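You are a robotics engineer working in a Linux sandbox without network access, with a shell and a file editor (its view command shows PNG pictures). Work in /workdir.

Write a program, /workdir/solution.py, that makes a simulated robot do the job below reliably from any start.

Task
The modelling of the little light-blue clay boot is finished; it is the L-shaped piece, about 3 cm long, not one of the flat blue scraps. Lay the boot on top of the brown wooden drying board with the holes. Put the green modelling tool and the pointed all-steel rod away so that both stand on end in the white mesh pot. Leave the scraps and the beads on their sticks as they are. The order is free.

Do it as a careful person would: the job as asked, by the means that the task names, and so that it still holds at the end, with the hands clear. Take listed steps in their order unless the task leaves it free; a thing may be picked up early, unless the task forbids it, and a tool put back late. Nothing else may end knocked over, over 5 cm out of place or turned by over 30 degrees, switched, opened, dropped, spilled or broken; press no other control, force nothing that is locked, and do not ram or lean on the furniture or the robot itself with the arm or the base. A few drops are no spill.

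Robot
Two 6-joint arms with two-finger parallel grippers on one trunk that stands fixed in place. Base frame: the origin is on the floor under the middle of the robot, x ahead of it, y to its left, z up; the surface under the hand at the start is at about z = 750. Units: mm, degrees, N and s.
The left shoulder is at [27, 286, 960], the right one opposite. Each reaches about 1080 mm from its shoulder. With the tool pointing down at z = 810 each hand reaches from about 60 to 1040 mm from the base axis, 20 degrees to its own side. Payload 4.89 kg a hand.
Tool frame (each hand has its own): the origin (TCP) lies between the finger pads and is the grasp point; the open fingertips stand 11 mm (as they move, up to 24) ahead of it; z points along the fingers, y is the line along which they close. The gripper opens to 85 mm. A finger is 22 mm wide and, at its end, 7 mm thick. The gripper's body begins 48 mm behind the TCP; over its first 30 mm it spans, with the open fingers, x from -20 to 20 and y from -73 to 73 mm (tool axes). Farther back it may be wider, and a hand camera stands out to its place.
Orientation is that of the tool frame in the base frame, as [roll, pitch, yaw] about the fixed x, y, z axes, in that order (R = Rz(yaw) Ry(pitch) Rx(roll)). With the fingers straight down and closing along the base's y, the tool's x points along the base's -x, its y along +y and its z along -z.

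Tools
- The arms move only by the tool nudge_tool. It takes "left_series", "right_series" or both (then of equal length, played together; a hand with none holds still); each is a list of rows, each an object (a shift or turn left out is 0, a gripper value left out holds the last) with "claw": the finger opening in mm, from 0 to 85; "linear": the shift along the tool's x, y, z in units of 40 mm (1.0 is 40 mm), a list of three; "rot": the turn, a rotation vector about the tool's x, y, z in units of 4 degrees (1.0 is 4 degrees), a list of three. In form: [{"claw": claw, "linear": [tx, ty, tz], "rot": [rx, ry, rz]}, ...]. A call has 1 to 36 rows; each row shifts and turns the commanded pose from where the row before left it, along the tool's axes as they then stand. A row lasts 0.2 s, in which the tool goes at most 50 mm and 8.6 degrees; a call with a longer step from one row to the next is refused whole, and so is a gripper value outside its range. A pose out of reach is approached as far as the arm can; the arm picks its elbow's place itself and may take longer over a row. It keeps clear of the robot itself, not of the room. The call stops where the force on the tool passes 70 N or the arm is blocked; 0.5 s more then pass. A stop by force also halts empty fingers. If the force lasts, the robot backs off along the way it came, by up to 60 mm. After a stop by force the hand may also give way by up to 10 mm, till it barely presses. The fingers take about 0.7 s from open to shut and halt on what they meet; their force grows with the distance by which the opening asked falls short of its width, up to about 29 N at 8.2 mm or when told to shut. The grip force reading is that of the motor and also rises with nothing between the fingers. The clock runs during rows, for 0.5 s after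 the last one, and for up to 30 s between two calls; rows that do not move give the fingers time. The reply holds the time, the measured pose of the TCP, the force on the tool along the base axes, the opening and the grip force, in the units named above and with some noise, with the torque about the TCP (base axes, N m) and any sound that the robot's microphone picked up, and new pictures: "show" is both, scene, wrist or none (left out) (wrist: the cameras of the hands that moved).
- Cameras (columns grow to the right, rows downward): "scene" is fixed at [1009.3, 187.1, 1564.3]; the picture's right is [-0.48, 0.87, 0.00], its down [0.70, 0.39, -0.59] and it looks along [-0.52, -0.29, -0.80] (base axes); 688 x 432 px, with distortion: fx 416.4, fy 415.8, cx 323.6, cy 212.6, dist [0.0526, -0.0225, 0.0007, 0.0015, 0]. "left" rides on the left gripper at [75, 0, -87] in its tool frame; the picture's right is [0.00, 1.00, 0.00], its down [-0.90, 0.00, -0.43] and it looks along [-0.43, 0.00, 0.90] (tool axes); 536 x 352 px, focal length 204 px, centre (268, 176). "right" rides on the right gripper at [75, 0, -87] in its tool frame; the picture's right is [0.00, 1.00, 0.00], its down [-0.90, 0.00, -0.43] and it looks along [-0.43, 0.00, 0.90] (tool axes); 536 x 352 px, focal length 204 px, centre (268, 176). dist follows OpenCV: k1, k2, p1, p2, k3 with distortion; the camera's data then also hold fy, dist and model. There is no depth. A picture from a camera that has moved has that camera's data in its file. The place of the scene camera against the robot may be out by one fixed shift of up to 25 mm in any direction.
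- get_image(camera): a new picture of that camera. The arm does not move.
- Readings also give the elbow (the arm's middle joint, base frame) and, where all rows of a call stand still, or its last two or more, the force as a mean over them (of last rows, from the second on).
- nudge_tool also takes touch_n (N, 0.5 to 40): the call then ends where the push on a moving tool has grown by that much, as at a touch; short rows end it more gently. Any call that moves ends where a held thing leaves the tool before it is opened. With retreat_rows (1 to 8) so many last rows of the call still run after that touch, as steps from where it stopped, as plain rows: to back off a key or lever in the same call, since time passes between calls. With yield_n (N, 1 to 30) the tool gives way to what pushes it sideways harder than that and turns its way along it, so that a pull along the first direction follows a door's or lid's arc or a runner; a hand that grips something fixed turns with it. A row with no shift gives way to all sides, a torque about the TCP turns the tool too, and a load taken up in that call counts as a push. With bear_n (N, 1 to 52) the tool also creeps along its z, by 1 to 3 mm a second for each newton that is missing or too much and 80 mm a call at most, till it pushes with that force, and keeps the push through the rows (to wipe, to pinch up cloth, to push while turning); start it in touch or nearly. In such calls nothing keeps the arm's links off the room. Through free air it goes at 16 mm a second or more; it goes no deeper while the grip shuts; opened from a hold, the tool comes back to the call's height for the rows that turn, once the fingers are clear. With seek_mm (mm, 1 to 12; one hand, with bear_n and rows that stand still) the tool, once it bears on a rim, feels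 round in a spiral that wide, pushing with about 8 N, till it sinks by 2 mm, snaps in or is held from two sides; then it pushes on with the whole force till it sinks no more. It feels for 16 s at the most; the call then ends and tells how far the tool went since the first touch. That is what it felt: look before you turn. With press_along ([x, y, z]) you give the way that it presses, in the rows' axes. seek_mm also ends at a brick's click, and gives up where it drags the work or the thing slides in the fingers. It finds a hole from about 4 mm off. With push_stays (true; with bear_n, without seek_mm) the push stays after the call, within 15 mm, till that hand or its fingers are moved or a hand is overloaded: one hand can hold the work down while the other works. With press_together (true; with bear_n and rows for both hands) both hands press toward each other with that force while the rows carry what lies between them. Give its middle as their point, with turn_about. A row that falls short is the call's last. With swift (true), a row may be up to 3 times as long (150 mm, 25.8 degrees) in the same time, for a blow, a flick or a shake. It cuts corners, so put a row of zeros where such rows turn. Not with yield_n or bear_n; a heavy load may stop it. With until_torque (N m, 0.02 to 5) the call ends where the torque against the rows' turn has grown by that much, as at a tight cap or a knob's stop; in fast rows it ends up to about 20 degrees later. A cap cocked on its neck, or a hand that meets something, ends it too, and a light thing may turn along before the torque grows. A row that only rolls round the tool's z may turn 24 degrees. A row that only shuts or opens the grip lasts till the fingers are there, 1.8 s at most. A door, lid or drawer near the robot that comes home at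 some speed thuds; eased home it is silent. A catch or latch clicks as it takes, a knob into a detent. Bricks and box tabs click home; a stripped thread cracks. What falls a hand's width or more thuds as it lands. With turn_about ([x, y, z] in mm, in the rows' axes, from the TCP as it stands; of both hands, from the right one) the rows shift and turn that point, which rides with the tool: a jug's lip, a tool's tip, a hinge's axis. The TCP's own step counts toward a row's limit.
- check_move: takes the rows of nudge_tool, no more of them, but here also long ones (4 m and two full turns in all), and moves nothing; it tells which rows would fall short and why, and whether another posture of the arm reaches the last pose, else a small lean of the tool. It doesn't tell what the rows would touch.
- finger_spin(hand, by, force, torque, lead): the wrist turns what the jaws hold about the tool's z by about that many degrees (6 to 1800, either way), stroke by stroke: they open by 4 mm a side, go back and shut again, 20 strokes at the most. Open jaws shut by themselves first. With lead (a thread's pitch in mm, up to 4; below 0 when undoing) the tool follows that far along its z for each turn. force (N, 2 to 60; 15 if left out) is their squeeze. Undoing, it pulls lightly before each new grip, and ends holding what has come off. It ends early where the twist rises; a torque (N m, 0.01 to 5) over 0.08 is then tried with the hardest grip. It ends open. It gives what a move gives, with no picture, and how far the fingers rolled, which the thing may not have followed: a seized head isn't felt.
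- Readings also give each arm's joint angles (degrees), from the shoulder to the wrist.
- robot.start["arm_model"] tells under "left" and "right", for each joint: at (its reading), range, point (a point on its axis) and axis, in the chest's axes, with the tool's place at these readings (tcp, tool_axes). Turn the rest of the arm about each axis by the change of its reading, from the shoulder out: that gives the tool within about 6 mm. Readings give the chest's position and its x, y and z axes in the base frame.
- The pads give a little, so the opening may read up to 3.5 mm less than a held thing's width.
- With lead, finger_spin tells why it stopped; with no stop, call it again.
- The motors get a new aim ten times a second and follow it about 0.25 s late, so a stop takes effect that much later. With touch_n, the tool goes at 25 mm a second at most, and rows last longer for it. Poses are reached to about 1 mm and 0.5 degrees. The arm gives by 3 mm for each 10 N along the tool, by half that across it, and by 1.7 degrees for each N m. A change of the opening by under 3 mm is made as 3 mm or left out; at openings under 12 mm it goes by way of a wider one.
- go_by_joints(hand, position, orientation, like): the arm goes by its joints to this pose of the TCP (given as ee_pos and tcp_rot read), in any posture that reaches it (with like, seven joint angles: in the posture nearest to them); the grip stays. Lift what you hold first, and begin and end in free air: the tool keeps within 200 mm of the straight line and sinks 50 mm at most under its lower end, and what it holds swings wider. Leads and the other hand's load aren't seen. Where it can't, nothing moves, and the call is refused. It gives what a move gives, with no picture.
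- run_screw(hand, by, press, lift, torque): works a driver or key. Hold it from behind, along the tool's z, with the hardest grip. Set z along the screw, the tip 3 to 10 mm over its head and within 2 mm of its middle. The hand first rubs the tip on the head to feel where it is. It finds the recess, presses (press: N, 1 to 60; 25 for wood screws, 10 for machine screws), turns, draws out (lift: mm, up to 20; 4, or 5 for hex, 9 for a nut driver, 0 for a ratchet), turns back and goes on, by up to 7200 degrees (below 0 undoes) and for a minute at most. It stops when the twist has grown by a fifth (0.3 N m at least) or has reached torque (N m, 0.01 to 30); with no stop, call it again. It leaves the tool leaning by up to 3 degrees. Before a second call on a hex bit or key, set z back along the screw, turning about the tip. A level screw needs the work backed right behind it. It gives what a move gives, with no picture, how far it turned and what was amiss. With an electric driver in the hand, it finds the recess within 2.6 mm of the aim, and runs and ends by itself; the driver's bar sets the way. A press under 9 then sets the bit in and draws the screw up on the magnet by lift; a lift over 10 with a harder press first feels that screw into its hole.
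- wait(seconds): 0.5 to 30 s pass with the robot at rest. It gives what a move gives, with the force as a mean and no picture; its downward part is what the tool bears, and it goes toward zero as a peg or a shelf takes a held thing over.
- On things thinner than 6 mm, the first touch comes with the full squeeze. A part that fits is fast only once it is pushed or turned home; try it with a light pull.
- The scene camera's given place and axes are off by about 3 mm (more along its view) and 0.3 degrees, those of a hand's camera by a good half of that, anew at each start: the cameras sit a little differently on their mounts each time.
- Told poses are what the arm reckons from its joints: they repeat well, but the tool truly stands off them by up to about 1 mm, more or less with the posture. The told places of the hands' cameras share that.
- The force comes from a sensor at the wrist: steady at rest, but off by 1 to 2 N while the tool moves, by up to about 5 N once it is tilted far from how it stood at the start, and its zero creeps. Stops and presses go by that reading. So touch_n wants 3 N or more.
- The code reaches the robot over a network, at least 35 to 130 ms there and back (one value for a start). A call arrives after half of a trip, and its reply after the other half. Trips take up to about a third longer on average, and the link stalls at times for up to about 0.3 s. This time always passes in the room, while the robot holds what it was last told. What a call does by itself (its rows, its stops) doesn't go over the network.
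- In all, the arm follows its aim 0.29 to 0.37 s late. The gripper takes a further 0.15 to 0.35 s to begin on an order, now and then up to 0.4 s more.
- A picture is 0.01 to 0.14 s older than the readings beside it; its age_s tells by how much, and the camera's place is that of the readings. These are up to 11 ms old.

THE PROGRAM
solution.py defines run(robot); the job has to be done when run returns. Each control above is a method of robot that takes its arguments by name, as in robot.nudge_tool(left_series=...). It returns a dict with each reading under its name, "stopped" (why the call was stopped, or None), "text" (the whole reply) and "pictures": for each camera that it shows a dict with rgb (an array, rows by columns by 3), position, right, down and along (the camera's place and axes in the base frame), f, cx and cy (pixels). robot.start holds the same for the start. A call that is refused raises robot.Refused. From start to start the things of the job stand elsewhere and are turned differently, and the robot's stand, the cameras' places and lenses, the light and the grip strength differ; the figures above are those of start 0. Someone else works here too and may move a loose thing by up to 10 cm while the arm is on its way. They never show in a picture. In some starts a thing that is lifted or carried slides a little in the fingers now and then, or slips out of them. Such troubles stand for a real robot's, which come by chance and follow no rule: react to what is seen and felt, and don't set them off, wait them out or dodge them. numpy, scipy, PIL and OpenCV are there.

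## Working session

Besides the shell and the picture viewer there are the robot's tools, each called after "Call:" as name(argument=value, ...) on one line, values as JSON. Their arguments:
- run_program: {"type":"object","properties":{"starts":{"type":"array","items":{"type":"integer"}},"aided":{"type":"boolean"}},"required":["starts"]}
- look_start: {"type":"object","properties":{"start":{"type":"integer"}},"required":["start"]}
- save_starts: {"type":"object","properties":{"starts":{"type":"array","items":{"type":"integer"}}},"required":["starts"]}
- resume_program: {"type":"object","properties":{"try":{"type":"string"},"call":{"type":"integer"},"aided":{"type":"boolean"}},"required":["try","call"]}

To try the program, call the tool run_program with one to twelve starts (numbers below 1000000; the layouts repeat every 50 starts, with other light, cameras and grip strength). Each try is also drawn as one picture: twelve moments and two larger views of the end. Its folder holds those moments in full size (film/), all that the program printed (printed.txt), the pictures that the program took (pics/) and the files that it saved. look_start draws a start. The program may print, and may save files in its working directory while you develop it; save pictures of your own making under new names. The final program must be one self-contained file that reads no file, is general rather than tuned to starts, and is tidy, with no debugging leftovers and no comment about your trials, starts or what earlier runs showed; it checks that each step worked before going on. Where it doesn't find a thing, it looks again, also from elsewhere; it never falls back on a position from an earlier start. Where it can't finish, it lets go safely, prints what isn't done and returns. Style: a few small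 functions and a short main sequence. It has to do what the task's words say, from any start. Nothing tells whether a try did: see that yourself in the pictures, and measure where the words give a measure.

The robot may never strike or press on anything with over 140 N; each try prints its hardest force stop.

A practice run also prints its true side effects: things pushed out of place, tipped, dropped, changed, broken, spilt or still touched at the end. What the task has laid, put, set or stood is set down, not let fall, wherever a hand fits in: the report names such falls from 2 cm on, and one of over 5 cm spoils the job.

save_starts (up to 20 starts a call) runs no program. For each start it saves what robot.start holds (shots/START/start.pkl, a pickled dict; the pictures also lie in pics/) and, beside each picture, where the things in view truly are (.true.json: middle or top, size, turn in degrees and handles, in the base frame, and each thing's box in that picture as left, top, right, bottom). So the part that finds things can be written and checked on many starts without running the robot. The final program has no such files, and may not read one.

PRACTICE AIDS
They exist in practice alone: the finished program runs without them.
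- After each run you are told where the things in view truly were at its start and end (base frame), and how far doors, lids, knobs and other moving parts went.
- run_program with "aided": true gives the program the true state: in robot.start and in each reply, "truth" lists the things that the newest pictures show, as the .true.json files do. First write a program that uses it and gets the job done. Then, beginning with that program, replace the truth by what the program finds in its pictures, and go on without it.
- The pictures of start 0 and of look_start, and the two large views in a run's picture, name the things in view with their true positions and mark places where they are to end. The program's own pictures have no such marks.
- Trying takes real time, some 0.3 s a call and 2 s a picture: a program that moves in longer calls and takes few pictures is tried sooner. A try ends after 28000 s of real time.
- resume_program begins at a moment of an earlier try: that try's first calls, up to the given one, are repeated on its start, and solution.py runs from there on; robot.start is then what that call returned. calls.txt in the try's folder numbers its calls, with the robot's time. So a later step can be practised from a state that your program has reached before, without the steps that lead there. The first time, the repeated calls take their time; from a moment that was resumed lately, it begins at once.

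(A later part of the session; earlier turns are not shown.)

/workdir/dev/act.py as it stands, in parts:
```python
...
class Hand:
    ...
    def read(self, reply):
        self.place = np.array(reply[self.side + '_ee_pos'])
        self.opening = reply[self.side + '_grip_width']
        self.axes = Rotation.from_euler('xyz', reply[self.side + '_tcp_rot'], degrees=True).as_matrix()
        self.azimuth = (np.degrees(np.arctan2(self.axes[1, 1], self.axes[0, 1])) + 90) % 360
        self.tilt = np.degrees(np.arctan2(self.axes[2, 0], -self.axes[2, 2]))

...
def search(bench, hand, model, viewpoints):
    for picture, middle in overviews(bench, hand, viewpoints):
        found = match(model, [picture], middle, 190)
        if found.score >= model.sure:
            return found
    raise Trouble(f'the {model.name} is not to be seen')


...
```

```bash
cd /workdir && python dev/summ.py 016 | cut -c1-520; for s in 8 15; do echo "### $s"; grep -B7 -A2 "TROUBLE" runs/016_start$s/trace.txt | sed 's/\[[- ]*180\. /[/' | cut -c1-260; done
```

```text
== 016_start15
  pinch | 7.9 7.9 7.9 7.9 8.4 | 7.9 7.9 7.9 7.9 8.4
  grasp along 18.1 lat 5.4 z 779.2
   sv:mat .58, sv:pot .57, fb:board .84, s:boot .78, sg:boot .79, sg:boot .84, c:board .35, fb:board .75, laid:boot .81, lp:pot .54, s:rod .45, c:rod .48, 
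   **('it slipped out of the fingers',)
  , lp:pot .56, in:rod .03, lp:pot .56, s:rod .39, c:rod .41, lp:pot .55, 
   **('it slipped out of the fingers',)
  , lp:pot .49, in:rod .57, lp:pot .48, s:tool .61, c:tool .60, lp:pot .47, lp:pot .48, in:tool .59
   end {'boot': '[671. 202. 783.]', 'board': '[718. 256. 765.] -108.0 0', 'tool': '[ 269. -280. 817.] -18.0 112', 'rod': '[ 275. -268. 815.] 0.0 54', 'pot': '[ 284. -271. 754.] 40.0'}
== 016_start26
  pinch | 7.9 7.9 7.9 7.9 7.9 7.9 7.7 7.7 9.2 8.8 | 7.9 7.9 7.9 7.9 7.9 7.9 7.7 7.7 9.2 8.8
  grasp along 15.5 lat 5.0 z 779.0
   sv:mat .59, sv:pot .50, fb:board .84, s:boot .73, sg:boot .80, sg:boot .85, c:board .34, fb:board .76, laid:boot .84, lp:pot .52, s:rod .46, c:rod .50, lp:pot .50, lp:pot .45, in:rod .38, lp:pot .46, s:tool .61, c:tool .59, lp:pot .46, lp:pot .42, in:tool .61
   end {'boot': '[670. 53. 783.]', 'board': '[718. 106. 765.] -108.0 0', 'tool': '[404. 118. 815.] 40.0 70', 'pot': '[403. 137. 754.] -171.0', 'rod': '[393. 132. 815.] 61.0 55'}
== 016_start29
  pinch | 8.0 8.0 8.0 8.0 8.0 8.0 8.3 | 8.0 8.0 8.0 8.0 8.0 8.0 8.3
  grasp along 15.4 lat 4.3 z 778.9
   sv:mat .54, sv:pot .32, sv:pot .35, sv:pot .22!, sv:pot .22!, fb:board .83, s:boot .77, sg:boot .81, sg:boot .84, c:board .38, fb:board .75, laid:boot .65, lp:pot .63, s:rod .48, c:rod .47, lp:pot .63, lp:pot .55, in:rod .61, lp:pot .56, s:tool .61, c:tool .59, lp:pot .55, lp:pot .51, in:tool .69
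   end {'boot': '[776. 59. 783.]', 'board': '[818. 106. 765.] -108.0 0', 'tool': '[ 455. -218. 813.] -19.0 108', 'pot': '[ 469. -216. 754.] -154.0', 'rod': '[ 463. -206. 815.] -16.0 60'}
== 016_start8
  pinch | 7.9 7.9 7.9 7.7 9.6 8.9 | 7.9 7.9 7.9 7.7 9.6 8.9
  grasp along 16.0 lat 5.6 z 778.6
   sv:mat .58, sv:pot .32, sv:pot .22, fb:board .85, s:boot .78, sg:boot .79, sg:boot .84, c:board .37, fb:board .76, laid:boot .81, lp:pot .50, s:rod .42, c:rod .47, lp:pot .52, lp:pot .43, in:rod .66, lp:pot .44, s:tool .60, c:tool .59, 
   **('it slipped out of the fingers',)
  , lp:pot .43, in:tool .00, lp:pot .44, s:tool .57, c:tool .58, lp:pot .43, lp:pot .40, in:tool .62
   end {'boot': '[722. 4. 783.]', 'board': '[768. 56. 765.] -108.0 0', 'tool': '[ 454. -245. 815.] -50.0 112', 'pot': '[ 473. -247. 754.] -90.0', 'rod': '[ 470. -238. 814.] -39.0 54'}
### 8
101 pick_tool r t 162.0 n9  [ 547.8 -153.7  776.1] [   0. -135.] F [-0.2, 0.2, 0.8] w 26.4 g 0.5 STOP stopped in row 9 (right hand): the force on the tool changed by as much as was asked; the commanded pose now l 
102 pick_tool r t 162.9 n1  [ 548.  -153.6  777. ] [   0. -135.] F [-0.4, -0.1, 0.3] w 26.4 g 0.0  
103 pick_tool r t 164.4 claw 0 [ 547.9 -153.5  777.1] [   0. -134.] F [-0.4, -0.2, -0.1] w 6.7 g 31.6  
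     truth green modelling tool [ 584. -129.  794.] 37.0 1
104 pick_tool r t 166.0 n4  [ 548.4 -153.8  815.2] [  -0. -135.] F [-0.1, 0.0, -1.1] w 6.7 g 31.4  
     truth green modelling tool [ 599. -159.  756.] 44.0 0
105 stand_in_pot/look_into_pot r t 167.6 n4  [ 547.9 -155.   949.5] [  -0. -135.] F [-0.3, -0.1, -0.6] w 0.0 g 23.5 STOP stopped in row 4 (right hand): the held thing left the tool; the commanded pose is now the measured one 
  TROUBLE ('it slipped out of the fingers',)
106 tool_is_stowed/look_into_pot r t 171.3 n15  [ 512.2 -294.3  965.5] [ -10.  130.] F [0.2, 0.1, -0.4] w 0.0 g 23.2  
107 tool_is_stowed/look_into_pot picture 18
### 15
73 pick_tool r t 108.1 n9  [556.9   4.9 776.8] [  -0. -145.] F [0.1, 0.2, 0.5] w 26.4 g 0.0 STOP stopped in row 9 (right hand): the force on the tool changed by as much as was asked; the commanded pose now l 
74 pick_tool r t 109.0 n1  [557.2   5.1 777.8] [  -0. -145.] F [-0.2, 0.0, 0.0] w 26.4 g 0.0  
75 pick_tool r t 110.3 claw 0 [557.1   5.1 777.8] [  -0. -145.] F [0.0, 0.1, 0.1] w 6.7 g 25.6  
     truth steel detail rod [593.  30. 793.] 35.0 2
76 pick_tool r t 111.8 n4  [556.6   4.8 815. ] [  -0. -145.] F [0.5, 0.0, -1.0] w 6.7 g 25.1  
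     truth steel detail rod [540.  -7. 756.] 35.0 14
77 stand_in_pot/look_into_pot r t 113.3 n4  [556.3   5.  949.7] [  -0. -145.] F [0.4, -0.1, -0.9] w 0.0 g 19.7 STOP stopped in row 4 (right hand): the held thing left the tool; the commanded pose is now the measured one 
  TROUBLE ('it slipped out of the fingers',)
78 tool_is_stowed/look_into_pot r t 116.3 n11  [ 345.  -293.5  964.8] [-10. 160.] F [0.4, 0.2, -0.2] w 0.0 g 20.2  
79 tool_is_stowed/look_into_pot picture 13
--
95 stand_in_pot/look_into_pot r t 143.0 n9  [ 345.9 -293.7  965.1] [ -10.  160.] F [0.2, 0.6, -0.5] w 7.2 g 25.4  
96 stand_in_pot/look_into_pot picture 17
   MATCH look_into_pot pot 0.55 [ 284.5 -271.5] err [ 0.5 -0.5] true_yaw 40.0 z 754.0
     truth steel detail rod [ 282. -258.  979.] -20.0 76
97 stand_in_pot r t 145.8 n10  [ 290.2 -260.7 1026.6] [ -74.  160.] F [-0.2, 0.5, -1.9] w 7.2 g 25.5  
     truth steel detail rod [ 275. -268.  815.] 0.0 54
98 stand_in_pot r t 151.6 n9  [ 288.3 -260.1  893.8] [ -74.  160.] F [-0.5, 0.6, -0.8] w 0.0 g 19.6 STOP stopped in row 9 (right hand): the held thing left the tool; the commanded pose is now the measured one 
  TROUBLE ('it slipped out of the fingers',)
99 tool_is_stowed/look_into_pot r t 152.7 n2  [ 288.3 -259.9  950.1] [ -74.  160.] F [-1.0, 0.5, -1.3] w 0.0 g 19.8  
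100 tool_is_stowed/look_into_pot r t 155.4 n10  [ 345.9 -293.9  964.7] [-10. 160.] F [-0.4, 0.1, -0.2] w 0.0 g 19.9  
```

```bash
cd /workdir && cat > dev/grips.py <<'E'
import glob,re,sys
for d in sorted(glob.glob(f'/workdir/runs/{sys.argv[1]}*')):
    L=open(d+'/trace.txt').read().split('\n'); out=[]
    for i,l in enumerate(L):
        if 'pick_tool' in l and 'claw 0 ' in l:
            name=[x for x in L[:i] if 'MATCH confirm' in x][-1].split()[2]
            p=re.search(r'\[(.*?)\]',l).group(1).split(); t0=float(re.search(r' t (\S+)',l).group(1)); res='?'
            touch=[re.search(r'\[(.*?)\]',x).group(1).split()[2] for x in L[i-5:i] if 'STOP' in x]
            for x in L[i+1:]:
                if 'left the tool' in x: res='SLIP@%.0fs'%(float(re.search(r' t (\S+)',x).group(1))-t0); break
                if re.search(r'claw (40|45|22|26)',x): res='ok'; break
            out.append(f"{name} z{p[2]}/{touch[-1] if touch else ''} w{re.search(r' w (\S+)',l).group(1)} g{re.search(r' g (\S+)',l).group(1)} {res}")
    print(d.split('/')[-1][:3],d.split('start')[-1],' | '.join(out[:5]))
E
python dev/grips.py '01[456]'; grep -E "MATCH shaft_grasp" runs/016_start*/trace.txt | cut -c6-130
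```

```text
014 0 steel z778./776.9 w7.1 g28.5 ok | green z777.9/777. w7.1 g29.0 ok
014 5 steel z777.4/776.4 w7.2 g23.1 ok | green z777.5/776.2 w6.8 g23.2 ok
015 12 steel z778./777.2 w7.3 g19.5 ok | green z778.1/777. w7.3 g20.1 ok
015 15 steel z777.6/776.6 w7.2 g25.4 SLIP@10s | green z777.8/776.8 w6.7 g26.0 ok
015 17 steel z778.1/777.4 w7.1 g37.8 ok | green z778.5/777.3 w8.2 g37.7 ok
015 26 steel z778.1/777.1 w6.8 g28.3 ok | green z778./777. w7.3 g28.7 ok
015 29 steel z777.8/776.8 w7.2 g41.4 ok | green z778./776.8 w8.3 g41.0 ok
015 8 steel z778.3/777.4 w7.2 g32.1 SLIP@4s | steel z778.1/777.3 w6.5 g30.7 ok | steel z778.4/777.3 w7.2 g31.6 SLIP@3s | green z778.5/777.4 w7.2 g32.0 ok | green z778.5/777.3 w6.7 g32.0 SLIP@3s
016 15 steel z777.8/776.8 w6.7 g25.6 SLIP@3s | steel z777.8/776.7 w7.2 g25.8 SLIP@14s | green z777.8/776.7 w7.2 g26.0 ok
016 26 steel z778.2/777. w7.3 g28.3 ok | green z778./777.1 w7.7 g28.7 ok
016 29 steel z777.9/776.6 w7.2 g41.3 ok | green z777.9/776.6 w8.3 g41.4 ok
016 8 steel z776.9/776. w6.7 g30.4 ok | green z777.1/776.1 w6.7 g31.6 SLIP@3s | green z777./776. w7.2 g31.8 ok
016_start15/trace.txt:   MATCH shaft_grasp boot 0.79 [602.1 126. ] 34 err [-0.9  4. ] true_yaw None z 758.0
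016_start15/trace.txt:   MATCH shaft_grasp boot 0.84 [602.8 126.7] 34 err [-0.2  4.7] true_yaw None z 758.0
016_start26/trace.txt:   MATCH shaft_grasp boot 0.80 [600.7 -23.4] 34 err [-2.3  4.6] true_yaw None z 758.0
016_start26/trace.txt:   MATCH shaft_grasp boot 0.85 [600.  -24.1] 34 err [-3.   3.9] true_yaw None z 758.0
016_start29/trace.txt:   MATCH shaft_grasp boot 0.81 [704.  -24.1] 34 err [1.  3.9] true_yaw None z 758.0
016_start29/trace.txt:   MATCH shaft_grasp boot 0.84 [701.2 -19.9] 30 err [-1.8  8.1] true_yaw None z 758.0
016_start8/trace.txt:   MATCH shaft_grasp boot 0.79 [650.6 -72.6] 34 err [-2.4  5.4] true_yaw None z 758.0
016_start8/trace.txt:   MATCH shaft_grasp boot 0.84 [650.6 -72.6] 32 err [-2.4  5.4] true_yaw None z 758.0
```

```bash
cd /workdir && cat dev/see.py
```

```text
"""Lay the clay boot on the drying board and stand the two modelling tools in the mesh pot."""
from collections import namedtuple
from functools import partial
from itertools import cycle, product

import cv2
import numpy as np
from scipy.spatial.transform import Rotation

UP = np.array([0.0, 0.0, 1.0])
TABLE, MAT_TOP, BOARD_TOP, POT_RIM = 750, 753, 778, 848
POT_RADIUS = 40


# ---------------------------------------------------------------- geometry

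def heading(azimuth):
    return np.array([np.cos(np.radians(azimuth)), np.sin(np.radians(azimuth)), 0.0])


def at(point, z):
    return np.array([point[0], point[1], z], float)


def apart(a, b):
    return np.hypot(a[0] - b[0], a[1] - b[1])


def aligned(yaw, azimuth):
    """Of the two directions along a line at yaw, the one nearer to azimuth."""
    return azimuth + (yaw - azimuth + 90) % 180 - 90


def attitude(azimuth, tilt=0):
    """Tool axes with the camera toward azimuth and the fingers leaning that way by tilt."""
    side, lean = heading(azimuth), np.radians(tilt)
    x = np.cos(lean) * side + np.sin(lean) * UP
    z = np.sin(lean) * side - np.cos(lean) * UP
    return np.c_[x, np.cross(z, x), z]


def project(picture, points):
    rays = points - np.asarray(picture['position'])
    depth = np.maximum(rays @ picture['along'], 1e-3)
    return np.stack([picture['cx'] + picture['f'] * (rays @ picture['right']) / depth,
                     picture['cy'] + picture['f'] * (rays @ picture['down']) / depth], -1) - 0.5


# ---------------------------------------------------------------- seeing

def clear_of_fingers(picture, opening):
    """Mask of the pixels of a hand camera that its own gripper does not cover."""
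    camera = dict(picture, position=(75, 0, -87), right=(0, 1, 0), down=(-0.904, 0, -0.427), along=(-0.427, 0, 0.904))
    half, tip = opening / 2, 25 - 13 * (opening / 85) ** 2.5
    finger = [(12, half - 1, tip), (12, half + 9, tip), (-12, half - 1, tip), (12, half - 1, tip - 40),
              (15, half + 15, tip - 30), (-20, half - 1, tip - 60)]
    knuckle = [(15, half + 16, tip - 34), (15, half - 1, tip - 34), (21, half / 2 + 48, -60), (21, 62, -85),
               (-20, half * 0.8, -55), (21, half / 2, -85)]
    palm = [(18, 40, -56), (18, 0, -56), (18, 0, -85), (18, 45, -85)]
    mask = np.ones(picture['rgb'].shape[:2], np.uint8)
    for part in (finger, knuckle, palm):
        for side in (1, -1):
            outline = project(camera, np.array(part) * (1, side, 1))
            cv2.fillConvexPoly(mask, cv2.convexHull(np.int32(np.round(outline))), 0)
    return cv2.erode(mask, np.ones((3, 3)))


View = namedtuple('View', 'blue green light seen')


def ground_grid(centre, half, cell):
    steps = cell * np.arange(-np.ceil(half / cell), np.ceil(half / cell) + 1)
    return np.dstack(np.meshgrid(centre[0] + steps, centre[1] + steps))


def within(grid, centre, radius):
    return np.linalg.norm(grid - centre[:2], axis=2) < radius


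def top_view(picture, grid, z):
    """The picture laid flat on the plane at height z, as log colours against the plain ground."""
    pixels = project(picture, np.dstack([grid, np.full(grid.shape[:2], z)])).astype(np.float32)
    seen = cv2.remap(picture['clear'], pixels, None, cv2.INTER_NEAREST) > 0
    r, g, b = cv2.split(np.log(cv2.remap(picture['rgb'], pixels, None, cv2.INTER_LINEAR).astype(np.float32) + 8))
    blue, green, light = b - r, g - (r + b) / 2, (r + g + b) / 3
    plain = seen & (np.abs(green) < 0.08) & (np.abs(blue) < 0.3)
    usual_blue, usual_light = (np.median(plane[plain]) if plain.any() else 0 for plane in (blue, light))
    return View((blue - usual_blue) * seen, green * seen, (light - usual_light) * seen, seen)


def above(values, level, width):
    return np.clip((values - level) / width, -1, 1)


def blur(values, sigma):
    return cv2.GaussianBlur(np.float32(values), (0, 0), sigma)


def grown(mask, size):
    return cv2.dilate(np.uint8(mask), np.ones((size, size))) > 0


def ground(values, size):
    """The values with everything much smaller than size pixels taken out."""
    return (cv2.medianBlur(np.uint8(np.clip(128 + 100 * values, 0, 255)), size) - np.float32(127.5)) / 100


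def edges(values, faint):
    """Edges as complex numbers: strength up to 1, at twice the angle of the gradient."""
    dy, dx = np.gradient(blur(values, 1))
    return (dx + 1j * dy) ** 2 / (dx ** 2 + dy ** 2 + faint ** 2)


def mat_grey(view):
    return [np.minimum(above(view.blue, 0.11, 0.05), -above(np.abs(view.green), 0.08, 0.03))]


def clay_blue(view):
    around = cv2.dilate(ground(view.blue, 61), np.ones((31, 31)))
    return [np.minimum(above(view.blue - around, 0.1, 0.06), -above(np.abs(view.green), 0.15, 0.05))]


def tool_green(view):
    return [np.minimum(above(view.green, 0.2, 0.1), above(view.blue, 0.15, 0.1))]


def wood_brown(view):
    red = -view.blue / 2 - view.green
    usual = np.median(red[view.seen]) if view.seen.any() else 0
    return [np.minimum(above(red - usual, 0.095, 0.03), above(view.green, -0.12, 0.04))]


def steel_streak(view):
    """Thin streaks on plain ground that is alike on both sides, and the direction of their edges."""
    light, green, blue = blur(view.light, 1), blur(view.green, 1.5), blur(view.blue, 1.5)
    coloured = (green < -0.065) | (green > 0.13) | (np.abs(blue) > 0.3) | (blue / 2 + green < -0.11)
    step = cv2.morphologyEx(ground(blue, 21), cv2.MORPH_GRADIENT, np.ones((11, 11)))
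    plain = ~grown(~grown(~coloured, 4), 15) * ~grown(~view.seen, 11) * (1 - above(step, 0.1, 0.04)) / 2
    streak = (1 + above(blur(np.abs(light - ground(light, 21)), 1.5), 0.06, 0.04)) / 2
    sides = -edges(view.light, 0.025)
    return [streak * plain, sides.real * plain, sides.imag * plain]


def symmetric(half_outline):
    return np.array(half_outline + [(x, -y) for x, y in half_outline[::-1]])


# outlines: mm, x along the thing's yaw; heights: planes on which it has to show; margin: width of the
# border that has to look different; cell: mm a pixel; sure: least score that counts as found.
Model = namedtuple('Model', 'name evidence outlines heights margin cell yaws sure')
Found = namedtuple('Found', 'score place yaw')

BOOT_SIDE = np.array([(-6, 6), (3, 5.7), (19, 6.8), (20.5, -6), (4, -6.2), (2, -8.5), (-0.5, -15.5), (-5.5, -20),
                      (-9.3, -16), (-8.2, -3)])
BOOT = Model('boot', clay_blue, [BOOT_SIDE, BOOT_SIDE * (1, -1)], [758], 3, 0.7, range(0, 360, 6), 0.58)
UPRIGHT_BOOT = Model('boot', clay_blue, [symmetric([(-6, 2.5), (-2.5, 6), (2.5, 6), (6, 2.5)])], [757, 777], 3, 0.7,
                     [0], 0.5)
MAT = Model('mat', mat_grey, [symmetric([(-150, 225), (-90, 225)])], [MAT_TOP], 28, 4, [0], 0.3)
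BOARD = Model('board', wood_brown, [symmetric([(-80, 50), (80, 50)])], [MAT_TOP + 2, BOARD_TOP], 12, 2,
              range(0, 180, 3), 0.45)
ROD = Model('steel rod', steel_streak, [symmetric([(-74, 2.5), (-55, 6), (0, 6), (40, 3.3), (74, 1.5)])], [756], 9, 1,
            range(0, 360, 3), 0.36)
GREEN = Model('green tool', tool_green, [symmetric([(-75, 5), (75, 5)])], [756], 6, 1, range(0, 180, 3), 0.5)


def stencil(model, outline, yaw):
    """Filter that weighs the inside of the turned outline against its border."""
    radius = int((np.hypot(*outline.T).max() + model.margin) / model.cell) + 1
    corners = outline @ np.array([heading(yaw)[:2], heading(yaw + 90)[:2]]) / model.cell + radius
    inside = cv2.fillPoly(np.zeros((2 * radius + 1,) * 2, np.uint8), [np.int32(np.round(corners * 16))], 1, shift=4)
    border = (cv2.distanceTransform(1 - inside, cv2.DIST_L2, 3) * model.cell <= model.margin) & (inside == 0)
    return np.float32(inside / inside.sum() - border / border.sum()) / 2


def peak(scores, grid, centre, reach, yaw=0):
    scores = np.where(np.abs(grid - centre[:2]).max(2) <= reach, scores, -1)
    best = np.unravel_index(scores.argmax(), scores.shape)
    return Found(float(scores[best]), at(grid[best], 0), yaw)


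def match(model, pictures, centre, reach):
    """Best fit of the model's outline within reach of centre."""
    grid = ground_grid(centre, reach + max(np.hypot(*model.outlines[0].T).max(), 40) + model.margin, model.cell)
    evidence, looks = 0, 0
    for picture in pictures:
        views = [top_view(picture, grid, z) for z in model.heights]
        evidence += np.min([np.array(model.evidence(view)) * view.seen for view in views], 0)
        looks += np.any([view.seen for view in views], 0)
    evidence = evidence / np.maximum(looks, 1)
    fits = []
    for outline, yaw in product(model.outlines, model.yaws):
        turned = np.tensordot([1, *heading(2 * yaw)[:2]][:len(evidence)], evidence, 1)
        scores = cv2.filter2D(np.float32(turned), -1, stencil(model, outline, yaw), borderType=cv2.BORDER_CONSTANT)
        fits.append(peak(scores, grid, centre, reach, yaw))
    return max(fits, key=lambda fit: fit.score)


def match_pot(picture, centre, reach, heights=(POT_RIM - 1, TABLE + 2)):
    """Best place for the circles of the pot's rim and foot, from edges that follow them."""
    grid = ground_grid(centre, reach + 50, 1.5)
    offsets = ground_grid((0, 0), 46, 1.5) @ (1, 1j)
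    band = np.exp(-((np.abs(offsets) - POT_RADIUS) / 2.5) ** 2)
    ring = band / band.sum() * np.exp(2j * np.angle(offsets))
    scores = []
    for z in heights:
        view = top_view(picture, grid, z)
        lines = (0.6 * edges(view.light, 0.018) + 0.4 * edges(view.blue, 0.012)) * ~grown(~view.seen, 7)
        scores.append(sum(cv2.filter2D(np.float32(part(lines)), -1, np.float32(part(ring))) for part in (np.real, np.imag)))
    return peak((np.mean(scores, 0) + np.min(scores, 0)) / 2, grid, centre, reach)
```

```bash
cd /workdir && cat dev/act.py && cat dev/build.py dev/wrap.py
```

```text
def nearby(model, yaw, spread=15):
    return model._replace(yaws=yaw + np.arange(-spread, spread + 1, 1.5))


def curved_handle(picture, point, azimuth):
    """Middle and direction of the stretch of the green tool that the finger pads will touch."""
    grid = ground_grid(point, 15, 0.5)
    green = (tool_green(top_view(picture, grid, 756))[0] > 0.5) & within(grid, point, 15)
    if green.sum() < 100:
        return point, azimuth
    dx, dy, x, y = cv2.fitLine(np.float32(grid[green]), cv2.DIST_L2, 0, 0.01, 0.01).ravel()
    return at((x, y), 0), aligned(np.degrees(np.arctan2(dy, dx)), azimuth)


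# ---------------------------------------------------------------- moving

LOW, HIGH = 815, 950    # heights of travel: under the lamp, and over all that stands on the table
FINGERTIP = 24          # how far nearly shut fingers reach beyond the grasp point


class Trouble(Exception):
    """A step did not turn out as planned."""


class Hand:
    def __init__(self, robot, side):
        self.robot, self.side, self.outward = robot, side, 1 if side == 'left' else -1
        self.taken_from = None
        self.read(robot.start)

    def read(self, reply):
        self.place = np.array(reply[self.side + '_ee_pos'])
        self.opening = reply[self.side + '_grip_width']
        self.axes = Rotation.from_euler('xyz', reply[self.side + '_tcp_rot'], degrees=True).as_matrix()
        self.azimuth = (np.degrees(np.arctan2(self.axes[1, 1], self.axes[0, 1])) + 90) % 360
        self.tilt = np.degrees(np.arctan2(self.axes[2, 0], -self.axes[2, 2]))

    def play(self, rows, **options):
        reply = self.robot.nudge_tool(**{self.side + '_series': rows}, **options)
        self.read(reply)
        return reply['stopped']

    def move(self, place, azimuth=None, tilt=None, step=35, **options):
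        """Go straight to a pose. With touch_n, tells whether a touch ended the move."""
        start = np.r_[self.place, self.azimuth, self.tilt]
        change = np.r_[place, self.azimuth if azimuth is None else azimuth, self.tilt if tilt is None else tilt] - start
        count = 1 + int(max(np.linalg.norm(change[:3]) / step, np.linalg.norm(change[3:]) / 6.5))
        frames = [self.axes] + [attitude(*(start + change * (i + 1) / count)[3:]) for i in range(count)]
        rows = [{'linear': (now.T @ change[:3] / count / 40).tolist(),
                 'rot': (np.degrees(Rotation.from_matrix(now.T @ then).as_rotvec()) / 4).tolist()}
                for now, then in zip(frames, frames[1:])]
        for first in range(0, count, 36):
            stopped = self.play(rows[first:first + 36], **options)
            if stopped and 'left the tool' in stopped:
                self.taken_from = None
                raise Trouble('it slipped out of the fingers')
            if stopped and not options:
                raise Trouble('the arm was stopped on its way')
            if stopped:
                return True
        if np.linalg.norm(self.place - place) > 12:
            raise Trouble('the arm does not reach')
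        return False

    def grip(self, opening):
        self.play([{'claw': opening}])
        return self.opening

    def take(self, opening):
        """Close on a thing, and note the pose in case it has to be put back."""
        self.taken_from = self.place, self.azimuth
        return self.grip(opening)

    def let_go(self, opening):
        self.taken_from = None
        self.grip(opening)

    def look(self):
        picture = dict(self.robot.get_image(camera=self.side)['pictures'][self.side])
        picture['clear'] = clear_of_fingers(picture, self.opening)
        return picture


class Bench:
    """The two hands and what they have learnt about the table."""

    def __init__(self, robot):
        self.left, self.right = Hand(robot, 'left'), Hand(robot, 'right')
        self.mat = self.pot = None
        self.boot_pinched = False
        self.survey_shifts = cycle((0, -130, 130))

    @property
    def lamp(self):
        """Beyond this x the desk lamp hangs over the table, and the wrist has to stay low."""
        return 500 if self.mat is None else self.mat[0] - 25

    def floor(self, point):
        return MAT_TOP if np.all(np.abs(point - self.mat)[:2] < (150, 225)) else TABLE

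    def travel(self, hand, place, azimuth, tilt=0, height=HIGH):
        """Go up, across and down to a pose, ducking under the lamp."""
        def way_up(point):
            edge, low = (min(point[0], self.lamp), point[1]), max(point[2], LOW)
            return [point, at(point, low), at(edge, low), at(edge, max(low, height))]

        for point in way_up(hand.place):
            if np.linalg.norm(point - hand.place) > 3:
                hand.move(point)
        for point in way_up(place)[::-1]:
            if np.linalg.norm(np.r_[point - hand.place, azimuth - hand.azimuth, tilt - hand.tilt]) > 3:
                hand.move(point, azimuth, tilt)

    def park(self, hand):
        self.travel(hand, at((400, 480 * hand.outward), 1050), 180)

    def call_on(self, hand):
        """Give the table to this hand alone."""
        self.park(self.right if hand is self.left else self.left)
        return hand


# ---------------------------------------------------------------- finding

# Places to look from, measured from the middle of the mat.
OVER_BOARD = [(-50, 130), (-40, 230), (-40, 30)]
OVER_MAT = [(-70, -30), (-50, 130), (-130, 50), (-70, -140), (-200, -20)]


def survey(bench):
    """Look along the near side of the table with both hands, for the mat and the pot."""
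    shift, pictures = next(bench.survey_shifts), []
    for hand, y in ((bench.right, -330), (bench.left, 200)):
        bench.travel(bench.call_on(hand), at((400, y + shift), 1050), 180, 12)
        pictures.append(hand.look())
    if bench.mat is None:
        mat = match(MAT, pictures, np.array([650, 0, 0]), 260)
        if mat.score < MAT.sure:
            raise Trouble('the mat is not to be seen')
        bench.mat = mat.place
    strip = [match_pot(picture, at((bench.mat[0] - 340, y), 0), 170)
             for picture in pictures for y in range(-660, 661, 330)]
    bench.pot = max(strip, key=lambda fit: fit.score).place


def overviews(bench, hand, viewpoints):
    """Pictures of the table from one viewpoint after another, each with the middle of what it shows."""
    for offset in viewpoints:
        place = at(bench.mat[:2] + offset, HIGH)
        bench.travel(hand, place, 180, -5)
        hand.grip(85)
        yield hand.look(), place


def search(bench, hand, model, viewpoints):
    for picture, middle in overviews(bench, hand, viewpoints):
        found = match(model, [picture], middle, 190)
        if found.score >= model.sure:
            return found
    raise Trouble(f'the {model.name} is not to be seen')


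def confirm(picture, model, found, reach=22):
    """Look again from close by, since things may be moved while the hand is on its way."""
    again = match(nearby(model, found.yaw), [picture], found.place, reach)
    if again.score < model.sure:
        raise Trouble(f'the {model.name} is no longer where it was seen')
    return again


# ---------------------------------------------------------------- the boot

AJAR, PINCH = 22, 8.5   # openings round the boot's shaft and on it
GENTLE = (8.25, 9.0)    # pinches that hold the soft clay without spoiling it
LYING = 0.75            # least close-up score of a boot that lies on its side


def prepare_pinch(hand, rehearsals):
    """Leave the fingers ajar so that their next closing is a gentle one, or else a slightly firmer one.

    Narrow openings are reached only coarsely, but once the fingers were shut, the same closings end
    at the same widths. So try them in the air, then repeat those before the first gentle one."""
    def close_once():
        hand.grip(AJAR)
        return hand.grip(PINCH)

    hand.grip(0)
    before = next((count for count in range(rehearsals) if GENTLE[0] < close_once() < GENTLE[1]), 0)
    hand.grip(AJAR)
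    hand.grip(0)
    for _ in range(before):
        close_once()
    hand.grip(AJAR)


def shaft_grasp(bench, hand, boot):
    """Grasp point and azimuth on the boot's shaft, from two close looks a quarter turn apart.

    The camera's offset on its mount turns with the hand, so the two looks together cancel it."""
    azimuth = np.clip((boot.yaw + 180) % 360, 18, 342)
    turn, fits = -90 if azimuth > 180 else 90, []
    for side, approach in ((azimuth + turn, partial(bench.travel, hand)), (azimuth, hand.move)):
        approach(at(boot.place - 20 * heading(side), LOW), side)
        picture = hand.look()
        fits.append(match(BOOT._replace(yaws=range(0, 360, 2)), [picture], boot.place, 20))
    if min(fit.score for fit in fits) < LYING:
        shaft = confirm(picture, UPRIGHT_BOOT, boot).place
        return at(shaft, bench.floor(shaft) + FINGERTIP + 12), azimuth
    first, second = (fit.place @ (1, 1j, 0) for fit in fits)
    offset = (first - second) / (np.exp(1j * np.radians(turn)) - 1)
    if abs(offset) > 9:
        raise Trouble('the boot has moved')
    shaft = fits[1].place - (offset.real, offset.imag, 0) + 15.5 * heading(fits[1].yaw)
    return at(shaft, bench.floor(shaft) + FINGERTIP + 1.7), np.clip((fits[1].yaw + 180) % 360, 18, 342)


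def check_boot_held(hand):
    picture, between = hand.look(), hand.place + 4 * heading(hand.azimuth)
    grid = ground_grid(between, 45, 0.7)
    view = top_view(dict(picture, clear=np.ones_like(picture['clear'])), grid, hand.place[2] - 20)
    if np.mean(clay_blue(view)[0][within(grid, between, 8)] > 0) < 0.3:
        hand.let_go(AJAR)
        raise Trouble('the boot is not in the fingers')


def pick_boot(bench, hand):
    """Pinch the boot by its shaft and lift it. Returns how far it hangs below the grasp point."""
    boot = search(bench, hand, BOOT, OVER_MAT)
    prepare_pinch(hand, rehearsals=0 if bench.boot_pinched else 14)
    grasp, azimuth = shaft_grasp(bench, hand, boot)
    hand.move(grasp + 14 * UP, azimuth, 0)
    if hand.move(grasp, azimuth, 0, step=4, touch_n=3) and hand.place[2] > grasp[2] + 2:
        raise Trouble('the fingers met something beside the boot')
    hand.take(PINCH)
    bench.boot_pinched, hang = True, hand.place[2] - bench.floor(grasp)
    hand.move(at(grasp, LOW), step=8)
    check_boot_held(hand)
    return hang


def find_board(bench, hand):
    for picture, _ in overviews(bench, hand, OVER_BOARD):
        board = match(BOARD, [picture], at(bench.mat[:2] + (60, 130), 0), 220)
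        if board.score >= BOARD.sure:
            return board, picture
    raise Trouble('the board is not to be seen')


def free_corner(board):
    """Grasp point and azimuth at the board's near right corner, with the hand's thin side to the beads."""
    along = aligned(board.yaw, 250)
    return board.place + 48 * heading(along) - 20 * heading(along + 90), along - 40


def lay_boot(bench):
    hand = bench.call_on(bench.left)
    board, _ = find_board(bench, hand)
    level = BOARD_TOP + pick_boot(bench, hand)
    for _ in range(3):
        corner, azimuth = free_corner(board)
        bench.travel(hand, at(corner, level + 12), azimuth, height=LOW)
        board = confirm(hand.look(), BOARD._replace(sure=0.2), board, 110)
        if apart(free_corner(board)[0], corner) < 10:
            check_boot_held(hand)
            hand.move(at(corner, level + 0.3), step=3, touch_n=3)
            hand.let_go(AJAR)
            hand.move(at(corner, LOW + 15), step=10)
            return
    raise Trouble('the board does not stay in its place')


def boot_is_laid(bench):
    board, picture = find_board(bench, bench.call_on(bench.left))
    boot = match(BOOT._replace(heights=[BOARD_TOP + 5]), [picture], board.place, 85)
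    offset = np.array([heading(board.yaw), heading(board.yaw + 90)]) @ (boot.place - board.place)
    return boot.score >= BOOT.sure and np.all(np.abs(offset) < (76, 46))


# ---------------------------------------------------------------- the tools

POT_SURE = 0.33
STEEP = 74              # tilt of the hand that brings a held tool nearly upright


def pick_tool(bench, hand, tool):
    """Take the tool by the half nearer to the robot. Returns its free end in the hand's axes."""
    toward_pot = [share * (bench.pot - bench.mat)[:2] + (30, 0) for share in (0.6, 1)]
    found = search(bench, hand, tool, OVER_MAT + toward_pot)
    azimuth = aligned(found.yaw, 180)
    hand.grip(60)
    over = found.place + 55 * heading(azimuth)
    bench.travel(hand, at(over, 835 if over[0] < bench.lamp else LOW), azimuth)
    picture = hand.look()
    found = confirm(picture, tool, found)
    azimuth = aligned(found.yaw, azimuth)
    far_end, grasp = found.place - 74 * heading(azimuth), found.place + 40 * heading(azimuth)
    if tool is GREEN:
        grasp, azimuth = curved_handle(picture, grasp, azimuth)
    level = bench.floor(grasp) + FINGERTIP
    hand.grip(26)
    hand.move(at(grasp, level + 20), azimuth, 0)
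    hand.move(at(grasp, level - 6), azimuth, 0, step=3, touch_n=3)
    if hand.place[2] > level + 4:
        raise Trouble(f'the fingers met something beside the {tool.name}')
    hand.move(hand.place + UP)
    if not 3 < hand.take(0) < 20:
        hand.let_go(26)
        raise Trouble(f'the {tool.name} is not in the fingers')
    free_end = hand.axes.T @ (at(far_end, hand.place[2] - 21) - hand.place)
    hand.move(at(grasp, LOW), step=10)
    return free_end


def hand_for_pot(bench):
    return bench.call_on(bench.left if bench.pot[1] > -30 else bench.right)


def look_into_pot(bench, hand):
    """Bring the camera right above the pot, following it if it was moved."""
    for _ in range(5):
        swing = np.degrees(np.arccos(np.clip((bench.lamp - 20 - bench.pot[0]) / 235, -0.2, 0.94)))
        azimuth = 180 + hand.outward * swing
        bench.travel(hand, at(bench.pot - 65 * heading(azimuth), HIGH + 15), azimuth, 10)
        picture = hand.look()
        pot = match_pot(picture, bench.pot, 120)
        if pot.score < POT_SURE:
            survey(bench)
            bench.call_on(hand)
            continue
        moved, bench.pot = apart(pot.place, bench.pot), pot.place
        if moved < 15:
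            return picture
    raise Trouble('the pot is not to be seen')


def stand_in_pot(bench, hand, free_end, side):
    """Turn the held tool upright, lower its free end to the floor of the pot and let it go."""
    for back, aside in ((12, 12 * side), (12, -12 * side), (0, 0)):
        look_into_pot(bench, hand)
        if hand.opening < 3:
            hand.let_go(40)
            raise Trouble('it slipped out of the fingers')
        azimuth = hand.azimuth
        axes = attitude(azimuth, STEEP)
        spot = bench.pot - back * heading(azimuth) + aside * axes[:, 1] - axes @ free_end
        hand.move(spot + (POT_RIM + 62) * UP, azimuth, STEEP)
        blocked = hand.move(spot + (TABLE + 28) * UP, step=15, touch_n=5)
        if not blocked and hand.move(spot + (TABLE - 20) * UP, step=3, touch_n=3):
            hand.let_go(40)
            hand.move(hand.place - 40 * axes[:, 2] + 70 * UP)
            return
        hand.move(spot + (POT_RIM + 62) * UP)
    raise Trouble('the way into the pot is blocked')


def stow_tool(bench, tool, side):
    look_into_pot(bench, hand_for_pot(bench))
    hand = hand_for_pot(bench)
    stand_in_pot(bench, hand, pick_tool(bench, hand, tool), side)


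def tool_is_stowed(bench, tool):
    picture = look_into_pot(bench, hand_for_pot(bench))
    lower_end = tool._replace(outlines=[symmetric([(-22, 5), (22, 5)])], heights=[TABLE + 10], yaws=range(0, 180, 6))
    return match(lower_end, [picture], bench.pot, 18).score > 0.11


# ---------------------------------------------------------------- the job

def put_back(bench):
    """Set down whatever a hand still holds where it was taken from."""
    for hand in (bench.left, bench.right):
        if hand.taken_from:
            place, azimuth = hand.taken_from
            bench.travel(hand, place + 15 * UP, azimuth, height=hand.place[2])
            hand.move(place, step=3, touch_n=3)
            hand.let_go(AJAR)


def persist(bench, task, do, is_done, tries=6):
    reason = 'it did not stay there'
    for _ in range(tries):
        try:
            try:
                do()
            except Trouble as trouble:
                reason = trouble
                put_back(bench)
            if is_done():
                return True
        except Trouble as trouble:
            reason = trouble
    print(f'Not done: {task} ({reason}).')
    return False


def run(robot):
    bench = Bench(robot)
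    for hand in (bench.right, bench.left):
        hand.move(at((400, hand.place[1]), hand.place[2]))
    if persist(bench, 'anything', lambda: survey(bench), lambda: bench.pot is not None):
        persist(bench, 'laying the boot on the board', lambda: lay_boot(bench), lambda: boot_is_laid(bench))
        for tool, side in ((ROD, 1), (GREEN, -1)):
            persist(bench, f'standing the {tool.name} in the pot',
                    lambda: stow_tool(bench, tool, side), lambda: tool_is_stowed(bench, tool))
    for hand in (bench.left, bench.right):
        bench.park(hand)
import sys
s=open('/workdir/dev/see.py').read()+open('/workdir/dev/act.py').read()
if 'log' in sys.argv: s+=open('/workdir/dev/wrap.py').read()
compile(s,'solution.py','exec'); open('/workdir/solution.py','w').write(s); print(len(s.splitlines()),'lines')


# ================================================================ logging wrapper (development only)
import pickle, sys, time, traceback
_F=open('trace.txt','w'); _LOG=[]; _T={}; _EV=[]
np.set_printoptions(precision=1,suppress=True,linewidth=200)
_KEY={'boot':'creased clay boot','board':'wooden drying board','green tool':'green modelling tool','steel rod':'steel detail rod','pot':'pot'}
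def _p(*a): print(*a,file=_F,flush=True)
def _who():
    return '/'.join(f.name for f in traceback.extract_stack()[:-2] if f.name in _NAMES)
_NAMES={'survey','search','confirm','prepare_pinch','pick_boot','check_boot_held','find_board','lay_boot','boot_is_laid','pick_tool','look_into_pot','stand_in_pot','tool_is_stowed','put_back','shaft_grasp','park'}|set(globals().get('_MORE',()))
_c=lambda t:np.array(t.get('centre',t.get('top')))
def _note(rep):
    for t in rep.get('truth',[]):
        if t['name'] in _KEY.values():
            o=_T.get(t['name'])
            if o is None or np.abs(_c(o)-_c(t)).max()>2: _p('     truth',t['name'],_c(t),t.get('yaw'),t.get('tilt'))
        _T[t['name']]=t
class _Spy:
    def __init__(s,r): s.r=r; s.start=r.start; s.Refused=r.Refused; s.n=0; _note(r.start)
    def nudge_tool(s,**k):
        r=s.r.nudge_tool(**k); s.n+=1; h='left' if 'left_series' in k else 'right'; rows=k[h+'_series']; _note(r); s.last=r
        extra=[l for l in r['text'].split('\n') if not l.startswith(('left','right','chest','t:','stopped'))]
        _p(s.n,_who(),h[0],'t',r['t'],'claw' if 'claw' in rows[0] else f'n{len(rows)}',rows[0].get('claw',''),np.array(r[h+'_ee_pos']),np.array(r[h+'_tcp_rot']).round(),'F',r[h+'_ft_force'],'w',r[h+'_grip_width'],'g',r[h+'_gripper_force'],('STOP '+r['stopped'][:110]) if r['stopped'] else '',('EXTRA',extra) if extra else '')
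        return r
    def get_image(s,**k):
        r=s.r.get_image(**k); s.n+=1; _note(r); h=k['camera']
        _LOG.append((_who(),dict(pictures=r['pictures'],truth=list(_T.values()),opening=s.last[h+'_grip_width'] if h in('left','right') else 0,call=s.n)))
        _p(s.n,_who(),'picture',len(_LOG)-1); return r
    def __getattr__(s,n): return getattr(s.r,n)
_match,_match_pot,_run,_init=match,match_pot,run,Trouble.__init__
def _err(name,f):
    t=_T.get(_KEY.get(name)); return '' if t is None else f'err {(f.place-_c(t))[:2]} true_yaw {t.get("yaw")} z {_c(t)[2]}'
def match(model,*a,**k):
    f=_match(model,*a,**k); _p('   MATCH',_who().split('/')[-1],model.name,f'{f.score:.2f}',f.place[:2],f.yaw,_err(model.name,f)); return f
def match_pot(*a,**k):
    f=_match_pot(*a,**k)
    if f.score>0.2 or 'survey' not in _who(): _p('   MATCH',_who().split('/')[-1],'pot',f'{f.score:.2f}',f.place[:2],_err('pot',f))
    return f
def _tinit(s,*a): _init(s,*a); _p('  TROUBLE',a); print('trouble:',*a)
Trouble.__init__=_tinit
def run(robot):
    try: _run(_Spy(robot))
    finally: pickle.dump(_LOG,open('log.pkl','wb')); _F.close()
```

```bash
cd /workdir; cat dev/summ.py; ls; ls tries 2>/dev/null | tail -5
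```

```text
import sys,glob,re
for d in sorted(glob.glob(f'/workdir/runs/{sys.argv[1]}*')):
    L=open(d+'/trace.txt').read().split('\n'); print('==',d.split('/')[-1])
    pin=[re.search(r' w (\S+)',l).group(1) if 'claw 8.5' in l else '|' for l in L if ('claw 8.5' in l or 'claw 0 ' in l) and 'boot' in l]
    print('  pinch',' '.join(pin))
    m=[]
    import numpy as np
    vec=lambda l:np.array([float(x) for x in re.search(r'\[(.*?)\]',l).group(1).split()])
    try:
        b=vec([l for l in L if 'truth creased' in l][0]); l=[l for l in L if 'pick_boot l' in l and 'claw 8.5' in l][0]; p=vec(l); u=np.array([.848,.530]); e=(p-b)[:2]
        print('  grasp along %.1f lat %.1f z %.1f'%(e@u,e@[-u[1],u[0]],p[2]))
    except IndexError: pass
    for l in L:
        if 'MATCH' in l:
            w=l.split(); sc=re.search(r' (-?\d\.\d\d) ',l).group(1); name=l[l.index(w[2],l.index(w[1])+len(w[1])):l.index(sc)].split()[-1]
            short={'survey':'sv','find_board':'fb','search':'s','confirm':'c','check_boot_held':'held','boot_is_laid':'laid','look_into_pot':'lp','tool_is_stowed':'in','shaft_grasp':'sg'}.get(w[1],w[1])
            e=re.search(r'err \[\s*(\S+)\s+(\S+?)\s*\]',l); far=e and abs(float(e.group(1)))+abs(float(e.group(2)))>16 and short not in('in','held')
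            m.append(f'{short}:{name[:5]} {sc[1:] if sc[0]=="0" else sc}'+('!' if far else ''))
        if 'TROUBLE' in l: m.append('\n   **'+l.strip()[8:]+'\n  ')
        if 'EXTRA' in l: m.append(l[l.index('EXTRA'):][:100])
    print('  ',', '.join(m))
    last={}
    for l in L:
        if l.startswith('     truth'): last[l.split('[')[0].split()[-1]]=' '.join(l[l.index('['):].replace('None','').split())
    if last: print('   end',last)
dev
pics
runs
shots
solution.py
start0
```

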